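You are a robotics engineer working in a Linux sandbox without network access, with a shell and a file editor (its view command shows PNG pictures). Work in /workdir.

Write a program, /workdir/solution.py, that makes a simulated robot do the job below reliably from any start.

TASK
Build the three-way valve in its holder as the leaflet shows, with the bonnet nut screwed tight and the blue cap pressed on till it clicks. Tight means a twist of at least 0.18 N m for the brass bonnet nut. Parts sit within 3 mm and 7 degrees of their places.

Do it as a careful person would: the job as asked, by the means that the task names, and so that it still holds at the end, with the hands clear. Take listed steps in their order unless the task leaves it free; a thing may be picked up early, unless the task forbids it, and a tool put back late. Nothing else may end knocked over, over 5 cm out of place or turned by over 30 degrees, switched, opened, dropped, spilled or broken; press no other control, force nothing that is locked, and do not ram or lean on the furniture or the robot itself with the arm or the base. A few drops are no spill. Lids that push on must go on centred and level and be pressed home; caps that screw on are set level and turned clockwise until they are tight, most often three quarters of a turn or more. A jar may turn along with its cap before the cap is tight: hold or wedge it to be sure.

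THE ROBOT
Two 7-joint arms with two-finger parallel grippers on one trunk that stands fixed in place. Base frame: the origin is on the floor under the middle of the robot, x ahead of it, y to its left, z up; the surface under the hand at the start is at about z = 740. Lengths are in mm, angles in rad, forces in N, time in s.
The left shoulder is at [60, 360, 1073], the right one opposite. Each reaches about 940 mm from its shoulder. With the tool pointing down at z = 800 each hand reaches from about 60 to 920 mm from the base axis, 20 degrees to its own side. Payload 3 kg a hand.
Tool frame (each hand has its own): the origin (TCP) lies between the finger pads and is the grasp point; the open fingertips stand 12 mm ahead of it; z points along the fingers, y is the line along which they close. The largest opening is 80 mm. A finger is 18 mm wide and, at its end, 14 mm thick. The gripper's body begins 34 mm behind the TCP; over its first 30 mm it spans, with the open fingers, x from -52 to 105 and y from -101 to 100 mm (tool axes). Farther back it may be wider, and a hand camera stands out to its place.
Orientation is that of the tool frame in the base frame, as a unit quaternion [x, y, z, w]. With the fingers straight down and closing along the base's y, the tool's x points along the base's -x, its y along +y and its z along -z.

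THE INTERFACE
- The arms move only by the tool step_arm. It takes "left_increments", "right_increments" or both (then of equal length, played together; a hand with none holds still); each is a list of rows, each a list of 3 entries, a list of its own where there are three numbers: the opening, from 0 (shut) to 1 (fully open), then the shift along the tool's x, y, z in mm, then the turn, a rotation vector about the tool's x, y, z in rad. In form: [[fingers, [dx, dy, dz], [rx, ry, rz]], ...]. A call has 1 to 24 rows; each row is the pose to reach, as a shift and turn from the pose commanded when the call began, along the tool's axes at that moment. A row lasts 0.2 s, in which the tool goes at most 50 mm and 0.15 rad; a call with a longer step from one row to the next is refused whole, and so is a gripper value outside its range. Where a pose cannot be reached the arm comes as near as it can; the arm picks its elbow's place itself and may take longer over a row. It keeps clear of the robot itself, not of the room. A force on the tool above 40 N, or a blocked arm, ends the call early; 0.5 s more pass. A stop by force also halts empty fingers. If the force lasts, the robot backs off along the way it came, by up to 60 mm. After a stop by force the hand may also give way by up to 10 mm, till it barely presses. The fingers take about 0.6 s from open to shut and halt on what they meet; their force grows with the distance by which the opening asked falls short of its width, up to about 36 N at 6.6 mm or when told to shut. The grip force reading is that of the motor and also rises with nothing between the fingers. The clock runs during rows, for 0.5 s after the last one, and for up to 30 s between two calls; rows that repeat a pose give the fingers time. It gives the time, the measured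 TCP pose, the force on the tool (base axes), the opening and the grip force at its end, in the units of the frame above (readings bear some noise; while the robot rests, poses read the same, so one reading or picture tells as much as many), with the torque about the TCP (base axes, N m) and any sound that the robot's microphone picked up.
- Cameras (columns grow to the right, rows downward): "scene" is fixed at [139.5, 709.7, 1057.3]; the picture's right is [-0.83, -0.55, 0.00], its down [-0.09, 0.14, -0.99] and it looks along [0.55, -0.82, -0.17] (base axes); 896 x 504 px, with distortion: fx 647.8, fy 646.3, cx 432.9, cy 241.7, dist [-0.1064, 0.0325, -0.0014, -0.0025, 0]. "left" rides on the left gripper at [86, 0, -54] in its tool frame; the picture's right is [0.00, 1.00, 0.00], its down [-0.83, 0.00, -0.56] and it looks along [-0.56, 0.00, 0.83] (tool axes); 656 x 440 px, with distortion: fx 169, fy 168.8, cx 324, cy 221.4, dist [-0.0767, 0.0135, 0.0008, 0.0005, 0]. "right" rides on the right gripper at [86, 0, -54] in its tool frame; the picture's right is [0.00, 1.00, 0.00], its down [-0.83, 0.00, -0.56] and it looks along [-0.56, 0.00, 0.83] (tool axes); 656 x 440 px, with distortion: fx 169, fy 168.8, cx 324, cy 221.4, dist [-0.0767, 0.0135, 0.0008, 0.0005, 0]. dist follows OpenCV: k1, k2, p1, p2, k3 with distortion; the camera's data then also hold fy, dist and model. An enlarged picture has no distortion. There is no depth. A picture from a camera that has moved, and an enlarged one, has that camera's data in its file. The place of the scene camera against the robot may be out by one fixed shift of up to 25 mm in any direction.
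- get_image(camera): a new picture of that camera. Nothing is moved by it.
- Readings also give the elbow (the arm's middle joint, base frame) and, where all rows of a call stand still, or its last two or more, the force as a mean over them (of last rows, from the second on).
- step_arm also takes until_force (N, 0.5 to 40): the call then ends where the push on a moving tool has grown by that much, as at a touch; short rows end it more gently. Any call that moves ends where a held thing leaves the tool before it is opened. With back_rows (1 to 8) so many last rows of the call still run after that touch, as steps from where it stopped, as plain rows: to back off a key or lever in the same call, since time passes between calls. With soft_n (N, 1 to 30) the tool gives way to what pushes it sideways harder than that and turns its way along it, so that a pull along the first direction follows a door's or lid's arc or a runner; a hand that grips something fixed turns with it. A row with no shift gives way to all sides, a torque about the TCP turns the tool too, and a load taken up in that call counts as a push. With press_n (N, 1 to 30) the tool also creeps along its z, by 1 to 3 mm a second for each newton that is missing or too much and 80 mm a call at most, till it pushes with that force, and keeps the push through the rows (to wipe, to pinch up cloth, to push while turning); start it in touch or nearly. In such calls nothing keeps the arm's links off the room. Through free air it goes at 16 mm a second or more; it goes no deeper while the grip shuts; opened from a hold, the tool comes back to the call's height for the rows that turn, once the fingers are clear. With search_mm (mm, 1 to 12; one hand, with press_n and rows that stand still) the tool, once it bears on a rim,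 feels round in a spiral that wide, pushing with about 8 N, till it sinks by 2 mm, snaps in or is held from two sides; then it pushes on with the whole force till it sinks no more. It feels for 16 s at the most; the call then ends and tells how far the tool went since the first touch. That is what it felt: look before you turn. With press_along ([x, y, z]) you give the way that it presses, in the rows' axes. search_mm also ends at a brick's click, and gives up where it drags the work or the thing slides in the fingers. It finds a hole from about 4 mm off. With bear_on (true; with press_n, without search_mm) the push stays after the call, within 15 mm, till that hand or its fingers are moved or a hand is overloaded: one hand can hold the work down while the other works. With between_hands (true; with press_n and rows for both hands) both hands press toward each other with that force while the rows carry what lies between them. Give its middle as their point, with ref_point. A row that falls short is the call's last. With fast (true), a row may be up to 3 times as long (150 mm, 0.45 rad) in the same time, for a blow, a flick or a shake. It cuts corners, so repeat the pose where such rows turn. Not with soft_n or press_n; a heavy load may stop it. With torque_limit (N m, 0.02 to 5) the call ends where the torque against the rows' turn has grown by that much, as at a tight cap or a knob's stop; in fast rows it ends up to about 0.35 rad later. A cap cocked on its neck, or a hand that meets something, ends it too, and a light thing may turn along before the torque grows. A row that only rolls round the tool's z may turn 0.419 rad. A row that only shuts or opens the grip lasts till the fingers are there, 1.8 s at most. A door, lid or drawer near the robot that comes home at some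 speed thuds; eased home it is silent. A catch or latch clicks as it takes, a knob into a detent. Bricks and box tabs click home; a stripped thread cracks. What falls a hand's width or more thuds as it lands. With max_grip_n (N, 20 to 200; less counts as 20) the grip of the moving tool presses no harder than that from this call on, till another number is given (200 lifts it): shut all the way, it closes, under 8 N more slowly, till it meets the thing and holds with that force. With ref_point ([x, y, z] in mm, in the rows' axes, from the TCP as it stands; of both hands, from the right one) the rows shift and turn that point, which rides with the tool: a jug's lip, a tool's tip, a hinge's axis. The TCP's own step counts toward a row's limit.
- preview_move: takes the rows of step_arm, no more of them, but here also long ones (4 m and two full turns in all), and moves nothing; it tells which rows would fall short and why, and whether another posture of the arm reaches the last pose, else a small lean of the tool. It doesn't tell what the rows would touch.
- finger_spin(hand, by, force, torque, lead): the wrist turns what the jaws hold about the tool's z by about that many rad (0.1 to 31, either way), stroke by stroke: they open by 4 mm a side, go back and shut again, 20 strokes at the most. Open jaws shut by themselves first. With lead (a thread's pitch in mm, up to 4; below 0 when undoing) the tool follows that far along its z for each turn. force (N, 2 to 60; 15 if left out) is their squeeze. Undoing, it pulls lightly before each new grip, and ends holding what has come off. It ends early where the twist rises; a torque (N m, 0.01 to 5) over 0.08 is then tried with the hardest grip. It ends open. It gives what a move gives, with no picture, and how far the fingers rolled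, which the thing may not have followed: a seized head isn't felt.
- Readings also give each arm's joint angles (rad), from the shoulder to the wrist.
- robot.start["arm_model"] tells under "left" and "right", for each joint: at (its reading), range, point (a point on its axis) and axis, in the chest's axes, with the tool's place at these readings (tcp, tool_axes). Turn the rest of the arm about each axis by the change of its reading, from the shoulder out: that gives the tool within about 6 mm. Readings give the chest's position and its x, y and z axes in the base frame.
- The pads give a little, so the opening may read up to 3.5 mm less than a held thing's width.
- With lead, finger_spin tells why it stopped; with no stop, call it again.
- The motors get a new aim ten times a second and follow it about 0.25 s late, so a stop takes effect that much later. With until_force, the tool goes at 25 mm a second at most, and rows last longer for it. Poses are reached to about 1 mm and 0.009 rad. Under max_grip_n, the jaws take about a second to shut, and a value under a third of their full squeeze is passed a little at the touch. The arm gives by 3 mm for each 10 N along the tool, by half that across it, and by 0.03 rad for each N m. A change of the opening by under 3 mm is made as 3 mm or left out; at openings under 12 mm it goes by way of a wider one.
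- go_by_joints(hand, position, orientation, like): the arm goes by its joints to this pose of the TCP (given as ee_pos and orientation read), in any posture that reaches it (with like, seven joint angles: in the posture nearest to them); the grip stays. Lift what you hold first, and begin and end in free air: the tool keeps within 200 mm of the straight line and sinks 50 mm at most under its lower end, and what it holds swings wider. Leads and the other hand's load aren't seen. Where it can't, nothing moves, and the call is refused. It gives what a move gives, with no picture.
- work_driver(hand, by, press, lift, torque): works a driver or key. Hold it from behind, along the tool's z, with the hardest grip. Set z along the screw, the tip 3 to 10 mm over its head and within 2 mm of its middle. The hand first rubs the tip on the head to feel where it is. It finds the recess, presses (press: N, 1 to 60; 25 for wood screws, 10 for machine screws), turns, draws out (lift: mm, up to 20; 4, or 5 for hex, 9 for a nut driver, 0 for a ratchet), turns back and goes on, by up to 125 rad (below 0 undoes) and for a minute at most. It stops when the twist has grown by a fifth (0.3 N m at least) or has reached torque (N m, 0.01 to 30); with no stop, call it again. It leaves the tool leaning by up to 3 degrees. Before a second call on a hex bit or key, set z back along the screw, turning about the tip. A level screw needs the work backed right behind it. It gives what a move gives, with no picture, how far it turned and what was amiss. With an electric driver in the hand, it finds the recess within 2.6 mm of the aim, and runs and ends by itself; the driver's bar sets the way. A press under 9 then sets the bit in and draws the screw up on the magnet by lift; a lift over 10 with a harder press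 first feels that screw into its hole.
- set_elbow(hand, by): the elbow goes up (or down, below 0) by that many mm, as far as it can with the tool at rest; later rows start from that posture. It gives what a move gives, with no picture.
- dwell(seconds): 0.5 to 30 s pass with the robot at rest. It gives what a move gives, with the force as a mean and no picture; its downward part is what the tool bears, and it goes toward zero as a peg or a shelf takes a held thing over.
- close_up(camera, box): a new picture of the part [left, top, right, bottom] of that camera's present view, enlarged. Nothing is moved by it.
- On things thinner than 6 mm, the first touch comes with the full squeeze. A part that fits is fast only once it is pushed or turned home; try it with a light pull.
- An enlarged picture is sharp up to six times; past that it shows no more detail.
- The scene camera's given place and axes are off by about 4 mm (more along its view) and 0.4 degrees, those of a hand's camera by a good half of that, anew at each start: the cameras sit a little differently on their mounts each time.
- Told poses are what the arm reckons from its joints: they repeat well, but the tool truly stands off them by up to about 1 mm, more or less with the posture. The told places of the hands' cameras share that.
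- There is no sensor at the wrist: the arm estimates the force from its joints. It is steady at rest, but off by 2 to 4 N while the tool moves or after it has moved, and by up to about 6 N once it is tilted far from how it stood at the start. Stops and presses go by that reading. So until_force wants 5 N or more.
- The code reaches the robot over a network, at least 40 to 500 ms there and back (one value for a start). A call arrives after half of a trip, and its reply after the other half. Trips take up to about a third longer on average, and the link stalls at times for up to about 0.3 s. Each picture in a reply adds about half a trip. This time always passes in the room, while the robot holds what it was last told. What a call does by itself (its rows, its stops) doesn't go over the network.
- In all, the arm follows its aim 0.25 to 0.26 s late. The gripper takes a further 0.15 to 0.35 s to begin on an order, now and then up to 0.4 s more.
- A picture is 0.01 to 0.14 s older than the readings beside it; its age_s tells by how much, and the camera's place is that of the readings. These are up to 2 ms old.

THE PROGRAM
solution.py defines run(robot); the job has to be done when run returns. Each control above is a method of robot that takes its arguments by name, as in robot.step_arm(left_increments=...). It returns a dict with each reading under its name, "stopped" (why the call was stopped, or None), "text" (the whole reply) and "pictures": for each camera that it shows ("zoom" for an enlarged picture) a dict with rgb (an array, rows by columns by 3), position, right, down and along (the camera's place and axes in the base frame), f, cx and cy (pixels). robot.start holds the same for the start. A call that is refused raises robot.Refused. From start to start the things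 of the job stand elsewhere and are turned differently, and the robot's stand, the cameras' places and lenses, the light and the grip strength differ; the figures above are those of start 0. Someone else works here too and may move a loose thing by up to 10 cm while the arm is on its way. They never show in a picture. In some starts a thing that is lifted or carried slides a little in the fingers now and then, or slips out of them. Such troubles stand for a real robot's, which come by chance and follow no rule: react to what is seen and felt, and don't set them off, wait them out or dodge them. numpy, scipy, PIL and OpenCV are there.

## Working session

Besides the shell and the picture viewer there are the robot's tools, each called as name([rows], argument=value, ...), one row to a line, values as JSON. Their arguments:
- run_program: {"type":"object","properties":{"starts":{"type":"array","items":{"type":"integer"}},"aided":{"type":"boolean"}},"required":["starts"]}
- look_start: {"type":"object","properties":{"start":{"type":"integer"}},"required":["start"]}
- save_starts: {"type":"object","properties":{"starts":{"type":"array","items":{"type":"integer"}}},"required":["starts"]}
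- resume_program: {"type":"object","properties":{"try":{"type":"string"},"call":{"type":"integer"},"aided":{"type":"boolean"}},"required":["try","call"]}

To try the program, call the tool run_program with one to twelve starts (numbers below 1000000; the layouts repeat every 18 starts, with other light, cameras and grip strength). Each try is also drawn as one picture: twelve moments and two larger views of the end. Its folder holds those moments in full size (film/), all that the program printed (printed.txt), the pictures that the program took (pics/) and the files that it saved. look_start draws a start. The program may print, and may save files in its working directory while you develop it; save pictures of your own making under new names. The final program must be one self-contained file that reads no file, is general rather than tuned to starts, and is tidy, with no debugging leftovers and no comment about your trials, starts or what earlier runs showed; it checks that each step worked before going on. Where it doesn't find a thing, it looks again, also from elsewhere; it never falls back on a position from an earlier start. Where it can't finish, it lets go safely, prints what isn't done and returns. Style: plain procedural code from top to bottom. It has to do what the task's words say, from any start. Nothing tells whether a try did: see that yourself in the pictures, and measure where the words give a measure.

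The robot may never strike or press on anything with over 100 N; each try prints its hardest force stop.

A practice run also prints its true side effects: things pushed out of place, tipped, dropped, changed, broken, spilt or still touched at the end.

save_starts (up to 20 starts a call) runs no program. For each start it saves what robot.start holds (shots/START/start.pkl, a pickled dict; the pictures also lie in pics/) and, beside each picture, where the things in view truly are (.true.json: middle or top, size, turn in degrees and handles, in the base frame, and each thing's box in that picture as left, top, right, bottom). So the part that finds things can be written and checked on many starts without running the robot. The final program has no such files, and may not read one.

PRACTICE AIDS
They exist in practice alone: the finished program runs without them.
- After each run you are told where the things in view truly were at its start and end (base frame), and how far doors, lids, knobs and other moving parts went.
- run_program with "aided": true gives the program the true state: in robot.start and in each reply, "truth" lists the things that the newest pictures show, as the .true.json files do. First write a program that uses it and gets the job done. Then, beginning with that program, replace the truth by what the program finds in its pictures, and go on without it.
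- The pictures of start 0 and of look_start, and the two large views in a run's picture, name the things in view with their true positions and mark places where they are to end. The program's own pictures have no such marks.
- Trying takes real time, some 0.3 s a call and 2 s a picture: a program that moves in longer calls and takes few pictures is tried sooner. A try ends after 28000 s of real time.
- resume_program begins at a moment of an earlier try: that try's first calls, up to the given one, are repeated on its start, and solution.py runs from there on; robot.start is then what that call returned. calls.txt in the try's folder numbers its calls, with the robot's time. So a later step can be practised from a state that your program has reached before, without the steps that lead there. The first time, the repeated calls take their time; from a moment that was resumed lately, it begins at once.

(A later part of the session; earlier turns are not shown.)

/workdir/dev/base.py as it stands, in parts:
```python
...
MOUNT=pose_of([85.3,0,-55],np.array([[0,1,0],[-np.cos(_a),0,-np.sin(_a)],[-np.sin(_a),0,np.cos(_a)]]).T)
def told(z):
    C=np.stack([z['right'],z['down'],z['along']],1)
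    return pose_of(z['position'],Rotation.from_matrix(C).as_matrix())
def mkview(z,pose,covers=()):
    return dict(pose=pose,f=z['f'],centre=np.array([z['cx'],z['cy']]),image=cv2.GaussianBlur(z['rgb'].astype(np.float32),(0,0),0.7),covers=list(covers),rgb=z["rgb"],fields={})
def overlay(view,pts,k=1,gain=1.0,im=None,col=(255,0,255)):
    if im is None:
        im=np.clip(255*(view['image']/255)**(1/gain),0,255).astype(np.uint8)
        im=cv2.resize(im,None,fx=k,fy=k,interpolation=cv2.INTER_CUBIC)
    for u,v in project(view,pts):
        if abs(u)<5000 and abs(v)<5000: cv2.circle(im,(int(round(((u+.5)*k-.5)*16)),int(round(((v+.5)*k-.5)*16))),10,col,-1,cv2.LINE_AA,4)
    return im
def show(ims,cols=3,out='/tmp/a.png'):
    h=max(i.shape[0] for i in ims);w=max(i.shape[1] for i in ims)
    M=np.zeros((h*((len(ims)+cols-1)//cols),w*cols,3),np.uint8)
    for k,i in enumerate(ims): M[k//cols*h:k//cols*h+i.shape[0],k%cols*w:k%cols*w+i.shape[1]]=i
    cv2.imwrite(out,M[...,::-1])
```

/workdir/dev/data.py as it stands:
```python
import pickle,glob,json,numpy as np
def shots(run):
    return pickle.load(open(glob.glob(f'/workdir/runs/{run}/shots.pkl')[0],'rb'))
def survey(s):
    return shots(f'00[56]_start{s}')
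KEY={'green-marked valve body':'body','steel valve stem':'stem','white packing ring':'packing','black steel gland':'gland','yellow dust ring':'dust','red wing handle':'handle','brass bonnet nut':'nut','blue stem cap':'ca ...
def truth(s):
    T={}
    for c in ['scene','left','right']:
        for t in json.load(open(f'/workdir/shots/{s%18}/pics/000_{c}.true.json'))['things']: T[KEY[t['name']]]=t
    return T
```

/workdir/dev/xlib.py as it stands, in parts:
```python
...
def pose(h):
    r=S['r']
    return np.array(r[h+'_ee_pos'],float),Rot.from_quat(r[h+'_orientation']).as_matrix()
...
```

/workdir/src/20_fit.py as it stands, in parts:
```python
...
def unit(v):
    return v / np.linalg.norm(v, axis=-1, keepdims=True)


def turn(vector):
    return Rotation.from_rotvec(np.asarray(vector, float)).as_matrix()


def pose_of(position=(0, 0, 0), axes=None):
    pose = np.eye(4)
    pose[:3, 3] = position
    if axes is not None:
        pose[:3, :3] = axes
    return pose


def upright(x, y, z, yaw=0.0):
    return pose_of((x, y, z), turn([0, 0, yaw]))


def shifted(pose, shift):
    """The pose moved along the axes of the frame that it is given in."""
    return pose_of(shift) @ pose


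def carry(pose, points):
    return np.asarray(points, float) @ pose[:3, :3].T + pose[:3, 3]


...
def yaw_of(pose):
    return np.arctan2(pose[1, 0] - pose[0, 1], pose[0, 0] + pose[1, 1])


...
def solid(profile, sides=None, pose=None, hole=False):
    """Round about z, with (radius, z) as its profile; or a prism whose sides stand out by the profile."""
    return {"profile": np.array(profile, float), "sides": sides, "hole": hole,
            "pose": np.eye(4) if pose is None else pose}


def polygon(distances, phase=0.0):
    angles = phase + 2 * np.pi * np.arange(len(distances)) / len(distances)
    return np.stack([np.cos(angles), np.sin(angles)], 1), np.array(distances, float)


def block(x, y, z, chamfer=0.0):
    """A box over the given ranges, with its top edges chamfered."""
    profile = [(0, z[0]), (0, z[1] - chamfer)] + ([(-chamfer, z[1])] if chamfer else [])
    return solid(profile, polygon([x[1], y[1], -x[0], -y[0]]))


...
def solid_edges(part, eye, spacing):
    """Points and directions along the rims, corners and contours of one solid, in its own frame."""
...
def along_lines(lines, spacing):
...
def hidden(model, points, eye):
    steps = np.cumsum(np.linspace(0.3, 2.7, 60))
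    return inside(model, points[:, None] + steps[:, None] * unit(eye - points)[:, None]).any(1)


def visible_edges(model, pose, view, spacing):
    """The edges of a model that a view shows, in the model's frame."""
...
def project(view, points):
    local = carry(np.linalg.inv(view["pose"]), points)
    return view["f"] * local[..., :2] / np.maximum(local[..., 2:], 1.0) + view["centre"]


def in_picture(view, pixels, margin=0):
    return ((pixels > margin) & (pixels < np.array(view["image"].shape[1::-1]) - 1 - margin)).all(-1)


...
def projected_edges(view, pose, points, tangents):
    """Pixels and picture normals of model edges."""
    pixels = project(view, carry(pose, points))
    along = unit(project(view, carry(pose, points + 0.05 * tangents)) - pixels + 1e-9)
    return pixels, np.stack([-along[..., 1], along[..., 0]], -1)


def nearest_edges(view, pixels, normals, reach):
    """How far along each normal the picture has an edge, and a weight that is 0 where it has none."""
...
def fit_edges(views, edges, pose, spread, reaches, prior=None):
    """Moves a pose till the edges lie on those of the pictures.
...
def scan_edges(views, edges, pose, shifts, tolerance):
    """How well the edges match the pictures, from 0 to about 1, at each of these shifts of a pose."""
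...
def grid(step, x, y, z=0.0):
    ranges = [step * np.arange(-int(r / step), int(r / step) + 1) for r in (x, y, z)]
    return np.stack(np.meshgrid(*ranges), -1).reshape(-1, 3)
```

```bash
cd /workdir; cat runs/007_start0/printed.txt; cd dev; python3 -c "
from base import *
S=shots('007_start0')
show([z['rgb'] for h,z,r,t in S if t[0]=='holder' and h=='right' and t[2]==60 and t[1] in(0,80)]+[z['rgb'] for h,z,r,t in S if t[0]=='body'])"
```

```text
right 9.5 [668.6, -79.9, 860.0] [0.0, 1.0, -0.001, -0.002] [583.4 -79.3 914.6] [ 5.628e-01 -1.000e-04 -8.266e-01] [-1.1e-03  1.0e+00 -9.0e-04]
right 11.0 [668.3, -80.0, 860.0] [0.0, 1.0, 0.0, 0.0] [583.2 -79.7 914.7] [ 5.638e-01  6.000e-04 -8.259e-01] [-0.001  1.     0.   ]
right 12.5 [668.3, -80.0, 860.0] [0.0, 1.0, 0.0, 0.0] [583.2 -79.7 914.7] [ 5.638e-01  6.000e-04 -8.259e-01] [-0.001  1.     0.   ]
right 14.0 [668.3, -80.0, 860.0] [0.0, 1.0, 0.0, 0.0] [583.2 -79.6 914.7] [ 5.638e-01  6.000e-04 -8.259e-01] [-0.001  1.     0.   ]
[0.2, 0, 0] [668.3, -80.0, 860.0] [0.0, 1.0, 0.0, 0.0] [583.2 -79.7 914.7] [0.3, -2.6, -0.5]
[0.2, 0, 0] [668.3, -80.0, 860.0] [0.0, 1.0, 0.0, 0.0] [583.2 -79.6 914.7] [0.3, -2.5, -0.5]
[0.2, 0, 0] [668.0, -79.4, 859.8] [0.0, 1.0, 0.0, 0.0] [582.8 -78.7 915. ] [0.9, -1.4, -0.7]
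[0.5, 0, 0] [667.2, -79.7, 859.7] [0.0, 1.0, 0.0, 0.0] [582.1 -79.3 914.7] [-0.6, -1.7, 0.0]
[-0.5, 0, 0] [667.9, -79.5, 859.8] [0.0, 1.0, 0.0, 0.0] [582.6 -79.  914.9] [1.4, -1.4, 0.3]
[-0.5, 0, 0] [667.9, -79.5, 859.8] [0.0, 1.0, 0.0, 0.0] [582.6 -79.  914.9] [1.4, -1.6, 0.3]
[0, 0.3, 0] [667.9, -79.5, 859.9] [0.0, 1.0, 0.0, 0.0] [582.6 -79.  914.9] [1.4, -1.5, 0.3]
[0, 0.3, 0] [668.4, -79.0, 859.9] [0.0, 1.0, 0.0, 0.0] [583.7 -78.4 914.9] [0.8, -2.1, -0.4]
[0, -0.3, 0] [668.5, -79.0, 859.9] [0.0, 1.0, 0.0, 0.0] [583.7 -78.4 914.9] [0.7, -2.1, -0.3]
[0, -0.3, 0] [668.5, -79.0, 859.9] [0.0, 1.0, 0.0, 0.0] [583.7 -78.4 914.9] [0.7, -2.2, -0.4]
[0, 0, 0.3] [668.5, -79.0, 860.0] [0.0, 1.0, 0.0, 0.0] [583.7 -78.4 914.9] [0.7, -2.1, -0.3]
[0, 0, 0.3] [668.4, -79.7, 859.3] [0.0, 1.0, 0.0, 0.0] [583.2 -78.9 914.1] [0.3, -1.9, -0.4]
[0, 0, -0.3] [668.4, -79.8, 859.3] [0.0, 1.0, 0.0, 0.0] [583.2 -78.9 914.1] [0.3, -1.8, -0.3]
[0, 0, -0.3] [668.4, -79.8, 859.3] [0.0, 1.0, 0.0, 0.0] [583.2 -78.9 914.1] [0.3, -1.9, -0.3]
[0, 0, 10] [668.3, -79.9, 849.9] [0.0, 1.0, 0.0, 0.0] [583.1 -79.3 904.8] [-1.2, -1.1, 2.2]
[0, 0, -10] [668.2, -80.0, 859.8] [0.0, 1.0, 0.0, 0.0] [583.1 -79.2 914.7] [1.3, 0.7, -0.4]
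left 127.1 [667.9, -79.6, 860.7] [-0.001, 1.0, 0.001, -0.001] [582.  -80.  914.9] [ 0.5628  0.0012 -0.8266] [-1.2e-03  1.0e+00  7.0e-04]
left 128.6 [667.4, -79.5, 860.1] [0.0, 1.0, 0.0, 0.0] [582.2 -79.7 915.1] [ 5.641e-01  4.000e-04 -8.258e-01] [-1.6e-03  1.0e+00 -7.0e-04]
left 130.1 [667.4, -79.5, 860.1] [0.0, 1.0, 0.0, 0.0] [582.2 -79.8 915.1] [ 5.640e-01  4.000e-04 -8.258e-01] [-1.6e-03  1.0e+00 -7.0e-04]
left 131.6 [667.4, -79.5, 860.1] [0.0, 1.0, 0.0, 0.0] [582.2 -79.8 915.1] [ 5.640e-01  4.000e-04 -8.258e-01] [-1.6e-03  1.0e+00 -6.0e-04]
```

View /tmp/a.png

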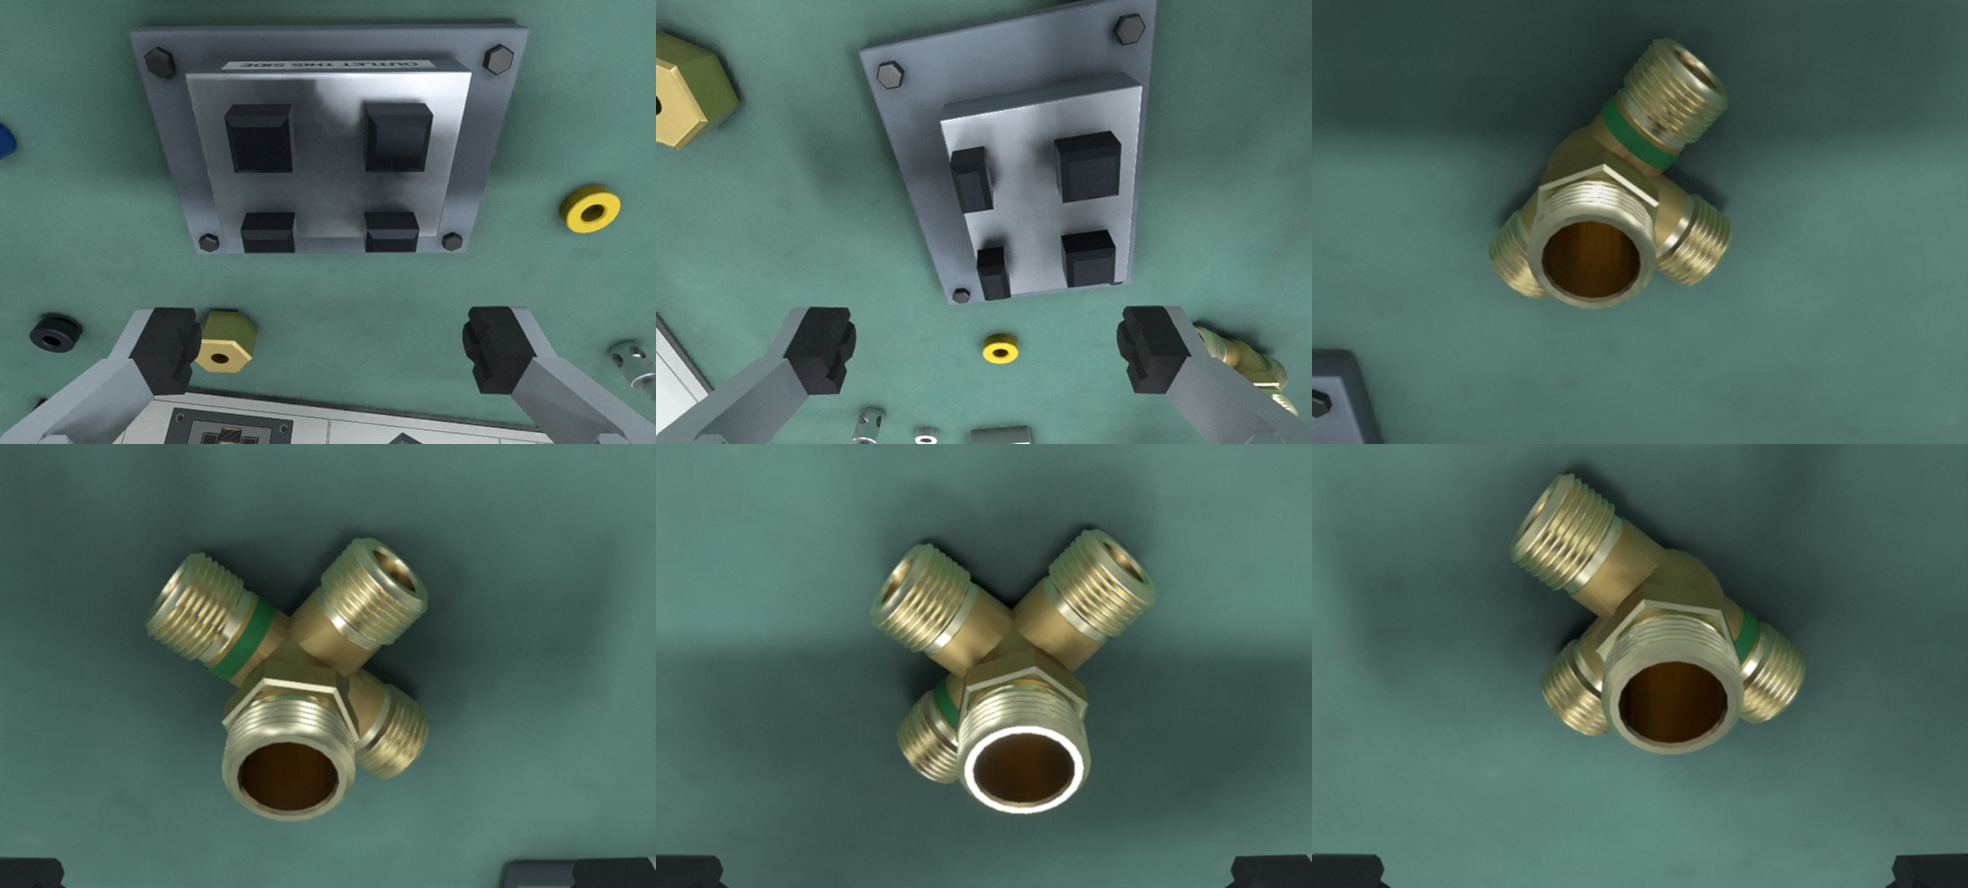

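```bash
cd /workdir/dev; cat >> base.py <<'EOF'
FINGER_LINES=np.array([[[7.24, 1.5, 10.37], [7.39, 8.0, 10.42]], [[8.68, 9.43, -5.2], [8.56, 9.48, 9.01]], [[8.63, 14.37, -4.51], [8.55, 14.34, 8.02]], [[-8.62, 0.79, -5.91], [-8.67, 7.29, -6.06]], [[8.0, 8.04, -6.22], [-8.0, 8.03, -6.25]]])
def fe(sp=0.5):
    def edges(view,pose):
        w=view['width']
        p,t=along_lines(np.concatenate([(FINGER_LINES+[0,w/2,0])*[1,sg,1] for sg in(-1,1)]),sp)
        ok=in_picture(view,project(view,carry(pose,p)),3)
        return p[ok],t[ok]
    return edges
def calib(S,hh):
    V=[dict(mkview(z,MOUNT),width=r[h+'_width']) for h,z,r,t in S if t[0]=='finger' and h==hh]
    G=grid(0.8,9,6,10);sc=scan_edges(V,fe(1.0),np.eye(4),G,0.5)
    P,q=fit_edges(V,fe(),pose_of(G[sc.argmax()]),np.array([9,9,9,.003,.003,.003]),[8,6,4,3,2,2])
    return np.linalg.inv(MOUNT)@np.linalg.inv(P)@MOUNT,q
def views_of(S,C,f):
    return [dict(mkview(z,told(z)@C[h]),hand=h,tag=t,r=r) for h,z,r,t in S if f(h,t)]
def ray(v,uv):
    d=v['pose'][:3,:3]@np.r_[(np.array(uv)-v['centre'])/v['f'],1];return v['pose'][:3,3],unit(d)
def tri(*obs):
    A=np.zeros((3,3));b=np.zeros(3)
    for v,uv in obs:
        o,d=ray(v,uv);M=np.eye(3)-np.outer(d,d);A+=M;b+=M@o
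    return np.linalg.solve(A,b)
def onz(v,uv,z):
    o,d=ray(v,uv);return o+d*(z-o[2])/d[2]
EOF
cat > h1.py <<'EOF'
from base import *
S=shots('007_start0');C={h:calib(S,h)[0] for h in['left','right']}
a,b=views_of(S,C,lambda h,t:t[0]=='holder' and h=='right' and t[2]==60 and t[1] in(0,80))
for n,p,q in [('plate+x-y',(197,253),(861,50)),('plate+x+y',(466,252),(949,305)),('block+-',(220,237),(941,121)),('block--',(187,73),(1141,87)),('block-+',(471,71),(1127,281)),('bolt--',(159,62),(1129,28)),('bolt+-',(208,242),(890,75)),('bolt++',(452,242),(961,296)),('jaw-- shoulder',(225,117),(1121,147)),('jaw-- sh ++',(294,172),(1062,201)),('jaw-- sh +-',(235,172),(1055,152)),('jaw-- base',(232,104),(1113,132)),('jaw+- sh +-',(244,252),(951,160)),('jaw+- sh -+',(295,227),(993,209))]:
    print(n,tri((a,p),(b,(q[0]-656,q[1]))))
for uv,z in [((131,31),750),((528,27),750)]:print(onz(a,uv,z))
B=views_of(S,C,lambda h,t:t[0]=='body')
print(tri((B[0],(1592-1312,258)),(B[1],(288,776-444)),(B[2],(1024-656,767-444)),(B[3],(1673-1312,701-444))))
EOF
python3 h1.py
```

```text
plate+x-y [ 701.813 -148.757  751.359]
plate+x+y [702.435  -9.24  751.002]
block+- [ 675.393 -125.855  771.671]
block-- [ 608.993 -124.732  769.525]
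block-+ [608.699 -34.246 770.4  ]
bolt-- [ 608.618 -140.144  754.114]
bolt+- [ 692.876 -139.822  754.158]
bolt++ [692.888 -19.28  754.259]
jaw-- shoulder [ 618.904 -110.995  782.543]
jaw-- sh ++ [638.575 -91.722 780.714]
jaw-- sh +- [ 639.379 -111.762  780.103]
jaw-- base [ 618.256 -111.439  771.715]
jaw+- sh +- [ 674.559 -114.372  780.714]
jaw+- sh -+ [663.302 -92.666 780.187]
[ 599.185 -148.955  750.   ]
[598.714  -9.808 750.   ]
[527.07   76.064 789.431]
```

```bash
cd /workdir/dev; cat > dims.py <<'EOF'
from base import *
def allpts(model,eye,sp):
    P,T=[],[]
    for part in model:
        p,t=solid_edges(part,carry(np.linalg.inv(part['pose']),eye),sp)
        P.append(carry(part['pose'],p));T.append(t@part['pose'][:3,:3].T)
    return np.vstack(P),np.vstack(T)
def fitdims(fn,d0,V,pose,sp=0.613,reaches=(10,8,6,4,3,3,2,2),sd=1.0,yaw=True,vs=0.35,sz=0.5):
    names=list(d0);d=np.array([d0[k] for k in names],float)+1.234e-3;dd0=d.copy()
    nd=len(d);nv=len(V);pz=pose[2,3]
    off=np.zeros((nv,3))
    for reach in reaches:
        Js=[];gs=[];ws=[]
        for i,v in enumerate(V):
            Pv=shifted(pose,off[i]);eye=carry(np.linalg.inv(Pv),v['pose'][:3,3])
            m=fn(dict(zip(names,d)));p,t=allpts(m,eye,sp)
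            ok=in_picture(v,project(v,carry(Pv,p)),3);ok[ok]=~hidden(m,p[ok],eye)
            px,n=projected_edges(v,Pv,p[ok],t[ok]);g,w=nearest_edges(v,px,n,reach)
            W=carry(Pv,p[ok]);sl=np.stack([((project(v,W+.01*a)-px)*n).sum(1)/.01 for a in np.eye(3)],1)
            J=np.zeros((len(g),nd+4+3*nv))
            for k in range(nd):
                e=d.copy();e[k]+=1e-6;p2,_=allpts(fn(dict(zip(names,e))),eye,sp)
                if len(p2)==len(p): J[:,k]=(((p2-p)[ok]@Pv[:3,:3].T)*sl).sum(1)/1e-6
            J[:,nd:nd+3]=sl;J[:,nd+3]=np.cross(W-Pv[:3,3],sl)[:,2]*yaw;J[:,nd+4+3*i:nd+7+3*i]=sl
            Js.append(J);gs.append(g);ws.append(w)
        J=np.vstack(Js);g=np.concatenate(gs);w=np.concatenate(ws)
        K=np.r_[np.full(nd,1/sd**2),1e-3,1e-3,1/sz**2,1e-2,np.full(3*nv,1/vs**2)];o=np.r_[d-dd0,0,0,pose[2,3]-pz,0,off.ravel()]
        x=np.zeros(J.shape[1])
        for wd in(.6*reach,.4*reach,.25*reach):
            tr=.1*w/(1+((g-J@x)/max(wd,.5))**2)**2
            x=np.linalg.solve(J.T@(tr[:,None]*J)+np.diag(K),J.T@(tr*g)-K*o)
        d+=x[:nd];pose=pose_of(pose[:3,3]+x[nd:nd+3],turn([0,0,x[nd+3]])@pose[:3,:3]);off+=x[nd+4:].reshape(-1,3)
    D=dict(zip(names,[round(float(a),2) for a in d]))
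    print(D,'\npose',pose[:3,3],np.degrees(yaw_of(pose)),'q',np.mean((w>0)&(abs(g-J@x)<1)))
    return D,pose,off
def draw(fn,D,V,pose,off,sp=1.0,**kw):
    o=[]
    for v,f in zip(V,off):
        P=shifted(pose,f);o.append(overlay(v,carry(P,visible_edges(fn(D),P,v,sp)[0]),**kw))
    return o
def holder(d):
    m=[block((-d['px'],d['px']),(-d['py'],d['py']),(0,d['pz'])),block((-d['bx'],d['bx']),(-d['by0'],d['by1']),(d['pz'],d['bz']))]
    for s in(-1,1):
        x=sorted((s*d['j0'],s*d['j1']))
        for y in[(-d['f1'],-d['f0']),(d['r0'],d['r1'])]:
            m.append(solid([(0,d['bz']),(0,d['js']),(-d['jc'],d['jz'])],polygon([x[1],y[1],-x[0],-y[0]])))
    return m
EOF
cat > h2.py <<'EOF'
from dims import *
S=shots('007_start0');C={h:calib(S,h)[0] for h in['left','right']}
V=views_of(S,C,lambda h,t:t[0]=='holder')
d0=dict(px=70,py=52,pz=11,bx=45,by0=42,by1=24.5,bz=30.5,j0=12.3,j1=32,f0=12.3,f1=32,r0=12.3,r1=24,js=40.5,jc=2.5,jz=44)
D,P,off=fitdims(holder,d0,V,upright(650.6,-79.4,740,-np.pi/2),sp=1.313)
for v,o in zip(V,off):print(v['hand'],v['tag'],o)
show(draw(holder,D,[V[3],V[5]],P,off[[3,5]],sp=2,k=1.5),2)
M=holder(D)
for v in views_of(S,C,lambda h,t:t[0] in('small','settle')):
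    Q,q=fit_edges([v],lambda v,p:visible_edges(M,p,v,1.0),P,np.array([5,5,5,1e-5,1e-5,.05]),[5,3,2,2,2,2]);print(v['hand'],v['tag'],Q[:3,3],q)
for v in V:
    Q,q=fit_edges([v],lambda v,p:visible_edges(M,p,v,1.0),P,np.array([5,5,5,.05,.05,.05]),[5,3,2,2,2,2]);print(v['hand'],v['tag'],Q[:3,3],np.degrees(Rotation.from_matrix(Q[:3,:3]@P[:3,:3].T).as_rotvec()),round(q,2))
EOF
python3 h2.py
```

```text
{'px': 69.92, 'py': 51.92, 'pz': 11.23, 'bx': 45.83, 'by0': 41.89, 'by1': 25.8, 'bz': 29.88, 'j0': 12.44, 'j1': 32.05, 'f0': 12.44, 'f1': 32.1, 'r0': 12.43, 'r1': 23.97, 'js': 41.63, 'jc': 1.91, 'jz': 45.11} 
pose [650.638 -79.776 739.635] -89.94032520166829 q 0.7800672635119132
right ('holder', -80, 110) [ 0.087  0.611 -0.233]
right ('holder', -80, 60) [0.028 0.547 0.038]
right ('holder', 0, 110) [-0.123  0.265  0.034]
right ('holder', 0, 60) [0.155 0.145 0.288]
right ('holder', 80, 110) [ 0.28   0.316 -0.177]
right ('holder', 80, 60) [0.179 0.361 0.08 ]
right ('holder', 170, 110) [ 0.419  0.453 -0.244]
right ('holder', 170, 60) [ 0.119  0.301 -0.222]
left ('holder', 80, 110) [ 0.092 -0.489 -0.185]
left ('holder', 80, 60) [ 0.002 -0.372  0.091]
left ('holder', 0, 110) [-0.224 -0.663 -0.158]
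left ('holder', 0, 60) [-0.192 -0.58   0.193]
left ('holder', -80, 110) [-0.232 -0.245  0.077]
left ('holder', -80, 60) [-0.189 -0.242  0.311]
left ('holder', -170, 110) [-0.214 -0.125 -0.159]
left ('holder', -170, 60) [-0.188 -0.282  0.085]
right ('settle', 0) [650.433 -79.568 739.799] 0.7734734077478661
right ('settle', 1) [650.475 -79.575 739.698] 0.765748031496063
right ('settle', 2) [650.475 -79.582 739.735] 0.7683727034120735
right ('settle', 3) [650.48  -79.49  739.724] 0.7716535433070866
right ('small', [0.2, 0, 0]) [650.477 -79.581 739.736] 0.7769028871391076
right ('small', [0.2, 0, 0]) [650.491 -79.5   739.726] 0.7782152230971129
right ('small', [0.2, 0, 0]) [650.582 -79.433 740.007] 0.7664041994750657
right ('small', [0.5, 0, 0]) [650.73  -79.476 739.659] 0.7716535433070866
right ('small', [-0.5, 0, 0]) [650.628 -79.473 739.74 ] 0.7611548556430446
right ('small', [-0.5, 0, 0]) [650.622 -79.484 739.758] 0.7565616797900262
right ('small', [0, 0.3, 0]) [650.616 -79.491 739.756] 0.7736220472440944
right ('small', [0, 0.3, 0]) [650.92  -79.399 739.76 ] 0.7598425196850394
right ('small', [0, -0.3, 0]) [650.896 -79.39  739.748] 0.7723097112860893
right ('small', [0, -0.3, 0]) [650.911 -79.393 739.755] 0.7769028871391076
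right ('small', [0, 0, 0.3]) [650.9   -79.383 739.749] 0.7716535433070866
right ('small', [0, 0, 0.3]) [650.672 -79.334 739.682] 0.762967826657912
right ('small', [0, 0, -0.3]) [650.655 -79.298 739.612] 0.767564018384767
right ('small', [0, 0, -0.3]) [650.65  -79.273 739.618] 0.767564018384767
right ('small', [0, 0, 10]) [650.622 -79.436 739.753] 0.7475280158206987
right ('small', [0, 0, -10]) [650.629 -79.369 739.738] 0.7670603674540682
left ('settle', 0) [650.402 -80.241 739.772] 0.7718954248366013
left ('settle', 1) [650.55  -80.342 739.846] 0.7539267015706806
left ('settle', 2) [650.543 -80.434 739.854] 0.7598167539267016
left ('settle', 3) [650.541 -80.436 739.852] 0.7604712041884817
right ('holder', -80, 110) [650.746 -79.057 739.417] [ 0.131 -0.036  0.013] 0.78
right ('holder', -80, 60) [650.686 -79.151 739.746] [ 0.025 -0.037  0.005] 0.77
right ('holder', 0, 110) [650.381 -79.467 739.762] [0.019 0.237 0.048] 0.81
right ('holder', 0, 60) [650.712 -79.608 739.997] [-0.014  0.152  0.025] 0.82
right ('holder', 80, 110) [650.979 -79.427 739.288] [-0.156 -0.146 -0.015] 0.77
right ('holder', 80, 60) [650.881 -79.411 739.686] [-0.079 -0.18  -0.009] 0.78
right ('holder', 170, 110) [651.106 -79.27  739.306] [-0.031 -0.128  0.035] 0.84
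right ('holder', 170, 60) [650.753 -79.442 739.336] [ 0.02  -0.043  0.031] 0.76
left ('holder', 80, 110) [650.784 -80.311 739.419] [-0.034 -0.163 -0.051] 0.76
left ('holder', 80, 60) [650.704 -80.212 739.809] [-0.029 -0.209 -0.051] 0.75
left ('holder', 0, 110) [650.345 -80.565 739.487] [-0.087  0.135 -0.059] 0.81
left ('holder', 0, 60) [650.382 -80.441 739.941] [-0.061  0.073 -0.043] 0.79
left ('holder', -80, 110) [650.38  -80.024 739.71 ] [ 0.048  0.016 -0.066] 0.76
left ('holder', -80, 60) [650.442 -80.037 740.083] [-0.073  0.007 -0.069] 0.77
left ('holder', -170, 110) [650.349 -79.904 739.289] [ 0.095 -0.041 -0.038] 0.84
left ('holder', -170, 60) [650.382 -80.078 739.697] [0.04  0.108 0.001] 0.78
```

View /tmp/a.png

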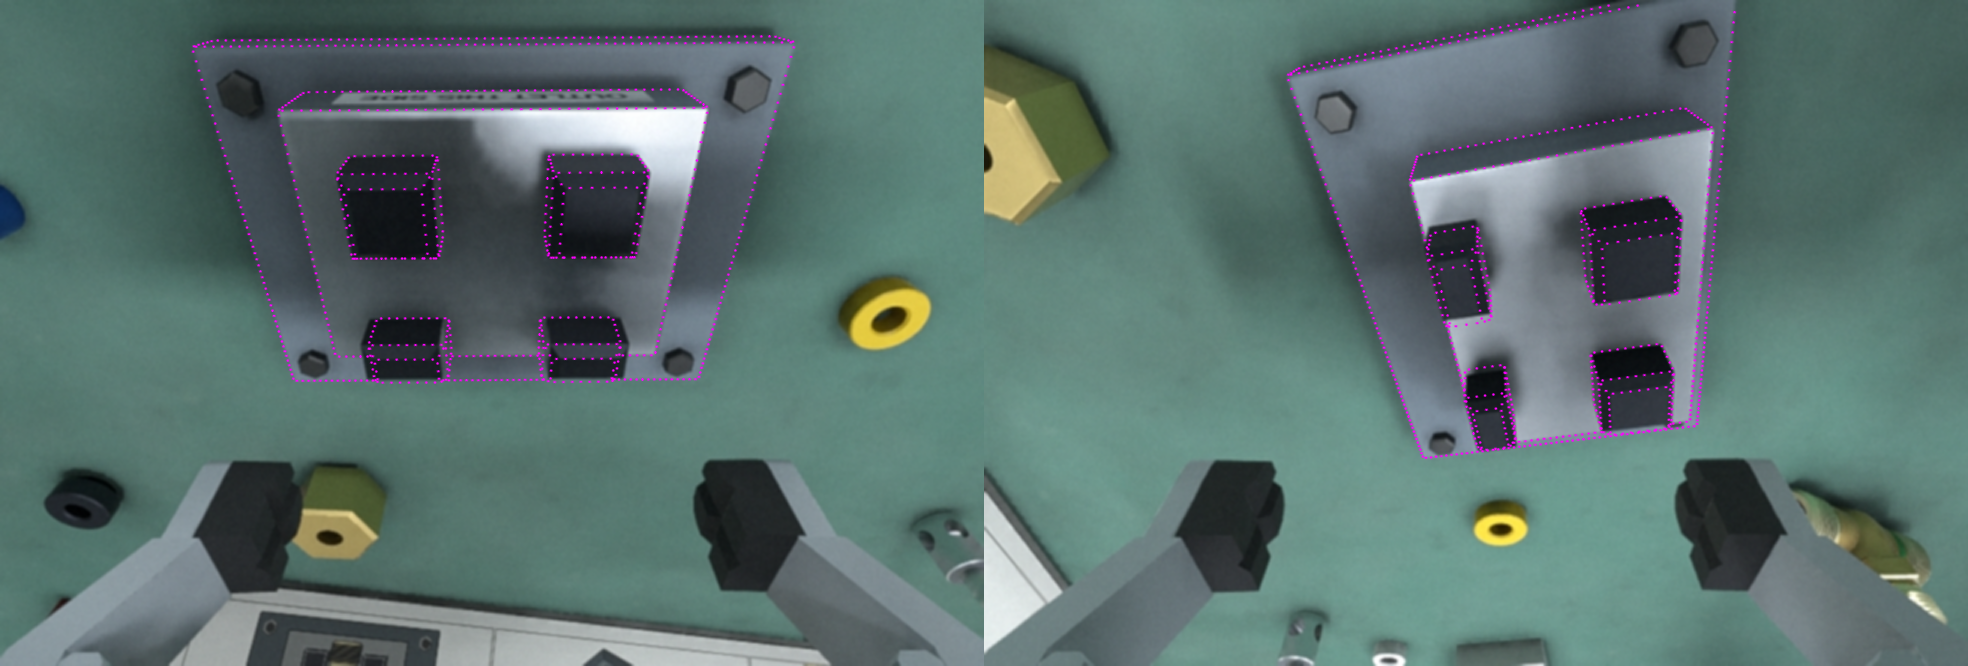

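```bash
cd /workdir/dev; cat > h3.py <<'EOF'
from dims import *
S=shots('007_start0');C={h:calib(S,h)[0] for h in['left','right']}
S4=shots('004_start0');T=truth(0)
def VV(n):
    V=views_of(S,C,lambda h,t:t[0]==n)
    return V+views_of(S4,C,lambda h,t:np.linalg.norm(t[:2]-T[n]['centre'][:2])<1 and n!='handle')
def holder(d):
    m=[block((-d['px'],d['px']),(-d['py'],d['py']),(0,d['pz'])),block((-d['bx'],d['bx']),(-d['by0'],d['by1']),(d['pz'],d['bz']))]
    for s in(-1,1):
        for x,y in[((d['j0'],d['j1']),(-d['f1'],-d['f0'])),((d['k0'],d['k1']),(d['r0'],d['r1']))]:
            x=sorted(s*np.array(x))
            m.append(solid([(0,d['bz']),(0,d['js']),(-d['jc'],d['jz'])],polygon([x[1],y[1],-x[0],-y[0]])))
    return m
def ring(d):
    return [solid([(d['R'],d['c0']),(d['R'],d['H']-d['c']),(d['R']-d['c'],d['H'])]),solid([(d['r'],0),(d['r'],d['H']-d['e']),(d['r']+d['e'],d['H'])],hole=True)]
def gland(d):
    return ring(d)+[solid([(9.4,0),(9.4,4)])]
def cap(d):
    return [solid([(d['R'],0),(d['R'],d['h']),(d['r'],d['H'])])]
def nut(d):
    return [solid([(0,0),(0,d['h']),(-d['c'],d['H'])],polygon([d['A']]*6)),solid([(d['r'],d['z']),(d['r'],d['H'])],hole=True)]
def stem(d):
    return [solid([(d['R'],0.5),(d['R'],d['z1']-d['c1']),(d['R']-d['c1'],d['z1'])]),solid([(d['r'],d['z1']),(d['r'],d['z2']-d['c2']),(d['r']-d['c2'],d['z2'])]),
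            solid([(0,d['z2']),(0,d['z3']-d['c3']),(-d['c3'],d['z3'])],polygon([d['a']]*4)),solid([(d['n'],d['z3']),(d['n'],d['z4']),(d['k'],d['z5']),(d['t'],d['H'])])]+\
           [solid([(d['hr'],5),(d['hr'],d['R']-.3)],pose=upright(0,0,d['hz'],a)@pose_of(axes=turn([0,np.pi/2,0])),hole=True) for a in(0,-np.pi/2,np.pi)]
def handle(d):
    m=[solid([(d['R'],0),(d['R'],d['h']-d['c']),(d['R']-d['c'],d['h'])]),solid([(0,0),(0,d['h'])],polygon([d['a']]*4),hole=True)]
    for s in(-1,1):
        m+=[block(sorted(s*np.array([d['x0'],d['x1']])),(-d['w'],d['w']),(d['z0'],d['z1'])),block(sorted(s*np.array([9.5,d['x0']])),(-d['w'],d['w']),(d['z0'],d['z2']))]
    return m
def body(d):
    m=[solid([(d['hub'],0.5),(d['hub'],d['z1'])]),solid([(0,d['z1']),(0,d['z2']-.8),(-.8,d['z2'])],polygon([d['A']]*6)),
       solid([(d['R'],d['z3']),(d['R'],d['z4']),(d['Rt'],d['H'])]),solid([(d['b'],20),(d['b'],d['H']-d['e']),(d['b']+d['e'],d['H'])],hole=True)]
    for a in(0,-np.pi/2,np.pi):
        P=upright(0,0,d['pz'],a)@pose_of(axes=turn([0,np.pi/2,0]))
        m+=[solid([(d['pr'],8),(d['pr'],d['l1'])],pose=P),solid([(d['tr'],d['l2']),(d['tr'],d['l3']),(d['er'],d['L'])],pose=P),solid([(d['pb'],25),(d['pb'],d['L'])],pose=P,hole=True)]
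    return m
J={'packing':(ring,dict(R=9.5,H=8,c=.4,c0=.3,r=5.3,e=.8)),'dust':(ring,dict(R=12,H=8,c=.5,c0=.3,r=5.4,e=.8)),'gland':(gland,dict(R=13,H=12,c=.6,c0=4.3,r=5.3,e=.8)),
'cap':(cap,dict(R=9,h=10,r=7.5,H=12)),'nut':(nut,dict(A=17,h=21.8,c=1.2,H=23,r=5.6,z=19)),
'stem':(stem,dict(R=9.5,z1=23,c1=.6,r=5,z2=54,c2=.7,z3=66,c3=.8,a=3.5,n=2.3,z4=72,k=2.8,z5=73.5,t=1.3,H=76,hr=4.5,hz=9)),
'handle':(handle,dict(R=10.5,h=10,c=.5,a=3.7,x0=19,x1=28.5,w=2.3,z0=1,z1=16,z2=11)),
'body':(body,dict(hub=14,z1=27,z2=35,A=14,R=14,z3=39,z4=48.5,Rt=12.5,H=50.5,b=10,e=.8,pz=12.5,pr=11.5,l1=23,l2=25,tr=12.5,l3=36,er=10,L=38,pb=7.5))}
if __name__=='__main__':
  ims=[]
  for n in sys.argv[1:]:
    if n=='holder':
        V=views_of(S,C,lambda h,t:t[0]=='holder')
        fitdims(holder,dict(px=70,py=52,pz=11.3,bx=46,by0=42,by1=26,bz=30,j0=12.4,j1=32,k0=14,k1=34,f0=12.4,f1=32,r0=12.4,r1=24,js=41.7,jc=2.3,jz=45),V,upright(650.6,-79.7,739.7,-np.pi/2),sp=1.313);continue
    fn,d0=J[n];V=VV(n);c=T[n]['centre'];yaw=np.radians(T[n]['yaw'])
    P=upright(c[0],c[1],739.8,yaw)
    if n=='body':P=P@upright(0,12,0)
    M=fn(d0);G=grid(.5,3,3);sc=scan_edges(V,lambda v,p:visible_edges(M,p,v,1.),P,G,.4);P=shifted(P,G[sc.argmax()]);print(n,sc.max())
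    D,P,off=fitdims(fn,d0,V,P,yaw=n in('nut','stem','handle','body'),sz=.1,reaches=(6,6,4,4,3,3,2,2),vs=.25)
    ims+=draw(fn,D,V,P,off,gain=1.5,sp=.8)[-2 if n!='stem' else 0:][:2]
  show(ims,3)
EOF
python3 h3.py holder packing dust gland cap nut >/tmp/o1; cp /tmp/a.png /tmp/b.png; cat /tmp/o1; python3 h3.py stem handle body
```

```text
{'px': 69.94, 'py': 51.93, 'pz': 11.46, 'bx': 45.84, 'by0': 41.89, 'by1': 25.83, 'bz': 30.15, 'j0': 12.43, 'j1': 32.04, 'k0': 14.15, 'k1': 34.04, 'f0': 12.43, 'f1': 32.08, 'r0': 12.42, 'r1': 24.01, 'js': 41.94, 'jc': 2.4, 'jz': 44.57} 
pose [650.624 -79.785 739.362] -89.94428369755484 q 0.8898513131687433Traceback (most recent call last):
  File "/workdir/dev/h3.py", line 49, in <module>
    fn,d0=J[n];V=VV(n);c=T[n]['centre'];yaw=np.radians(T[n]['yaw'])
                 ~~^^^
  File "/workdir/dev/h3.py", line 6, in VV
    return V+views_of(S4,C,lambda h,t:np.linalg.norm(t[:2]-T[n]['centre'][:2])<1 and n!='handle')
             ~~~~~~~~^^^^^^^^^^^^^^^^^^^^^^^^^^^^^^^^^^^^^^^^^^^^^^^^^^^^^^^^^^^^^^^^^^^^^^^^^^^^
  File "/workdir/dev/base.py", line 42, in views_of
    return [dict(mkview(z,told(z)@C[h]),hand=h,tag=t,r=r) for h,z,r,t in S if f(h,t)]
                                                                              ~^^^^^
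  File "/workdir/dev/h3.py", line 6, in <lambda>
    return V+views_of(S4,C,lambda h,t:np.linalg.norm(t[:2]-T[n]['centre'][:2])<1 and n!='handle')
                                                     ~~~~~^~~~~~~~~~~~~~~~~~~
TypeError: unsupported operand type(s) for -: 'list' and 'list'
Traceback (most recent call last):
  File "/workdir/dev/h3.py", line 49, in <module>
    fn,d0=J[n];V=VV(n);c=T[n]['centre'];yaw=np.radians(T[n]['yaw'])
                 ~~^^^
  File "/workdir/dev/h3.py", line 6, in VV
    return V+views_of(S4,C,lambda h,t:np.linalg.norm(t[:2]-T[n]['centre'][:2])<1 and n!='handle')
             ~~~~~~~~^^^^^^^^^^^^^^^^^^^^^^^^^^^^^^^^^^^^^^^^^^^^^^^^^^^^^^^^^^^^^^^^^^^^^^^^^^^^
  File "/workdir/dev/base.py", line 42, in views_of
    return [dict(mkview(z,told(z)@C[h]),hand=h,tag=t,r=r) for h,z,r,t in S if f(h,t)]
                                                                              ~^^^^^
  File "/workdir/dev/h3.py", line 6, in <lambda>
    return V+views_of(S4,C,lambda h,t:np.linalg.norm(t[:2]-T[n]['centre'][:2])<1 and n!='handle')
                                                     ~~~~~^~~~~~~~~~~~~~~~~~~
TypeError: unsupported operand type(s) for -: 'list' and 'list'
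```

View /tmp/a.png

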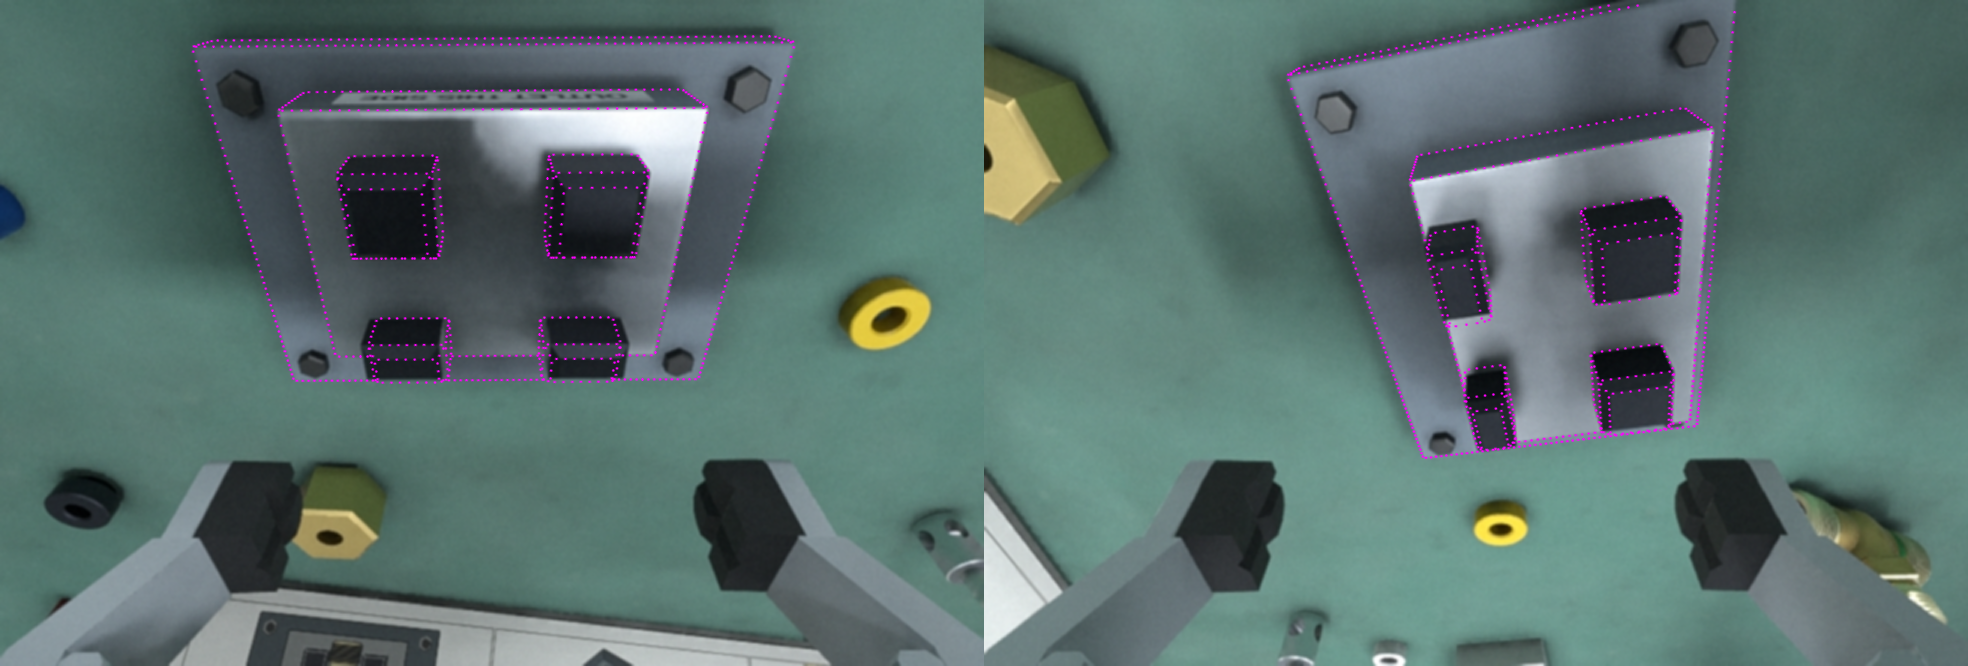

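```bash
cd /workdir/dev; sed -i 's/norm(t\[:2\]-T/norm(np.array(t[:2])-T/; s/739.8,yaw/739.5,yaw/' h3.py; python3 h3.py packing dust gland cap nut && cp /tmp/a.png /tmp/b.png;  python3 h3.py stem handle body
```

```text
packing 0.8086230153494561
{'R': 9.81, 'H': 8.32, 'c': 0.52, 'c0': 0.7, 'r': 5.35, 'e': 0.84} 
pose [767.221 169.816 739.508] 7.0 q 0.8228571428571428
dust 0.7730725042620494
{'R': 12.09, 'H': 8.7, 'c': 0.53, 'c0': 1.1, 'r': 5.34, 'e': 0.84} 
pose [680.7    47.865 739.517] -59.00000000000001 q 0.8717391304347826
gland 0.6582093915171032
{'R': 13.05, 'H': 12.65, 'c': 0.63, 'c0': 5.06, 'r': 5.36, 'e': 0.83} 
pose [ 776.375 -258.469  739.521] -145.0 q 0.8343642611683849
cap 0.6958490560175518
{'R': 9.11, 'h': 9.84, 'r': 7.59, 'H': 11.94} 
pose [ 642.564 -228.932  739.571] 50.00000000000001 q 0.9201101928374655
nut 0.5966576202617
{'A': 17.28, 'h': 20.92, 'c': 1.77, 'H': 22.16, 'r': 5.59, 'z': 18.9} 
pose [ 779.26  -148.339  739.591] 55.12143147399774 q 0.9424631478839752
stem 0.3378203985468648
{'R': 9.71, 'z1': 24.09, 'c1': -0.0, 'r': 5.01, 'z2': 54.94, 'c2': 1.23, 'z3': 66.84, 'c3': 0.91, 'a': 3.57, 'n': 2.52, 'z4': 71.91, 'k': 2.74, 'z5': 73.82, 't': 0.96, 'H': 76.29, 'hr': 4.39, 'hz': 9.87} 
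pose [804.03  125.847 739.528] -88.28334933404493 q 0.6452268111035884
handle 0.3623252621782556
{'R': 11.07, 'h': 11.23, 'c': -0.04, 'a': 3.6, 'x0': 18.7, 'x1': 27.71, 'w': 2.81, 'z0': 0.1, 'z1': 15.63, 'z2': 11.08} 
pose [ 898.277 -323.544  739.531] 165.17919803290698 q 0.6244952893674294
body 0.4329500404934888
{'hub': 13.84, 'z1': 28.15, 'z2': 34.2, 'A': 13.75, 'R': 13.98, 'z3': 39.74, 'z4': 49.45, 'Rt': 12.24, 'H': 51.39, 'b': 9.81, 'e': 0.72, 'pz': 12.04, 'pr': 10.57, 'l1': 23.86, 'l2': 24.9, 'tr': 11.79, 'l3': 36.25, 'er': 9.92, 'L': 38.22, 'pb': 7.63} 
pose [527.221  76.099 739.525] 140.81695532650255 q 0.6938817270308983
```

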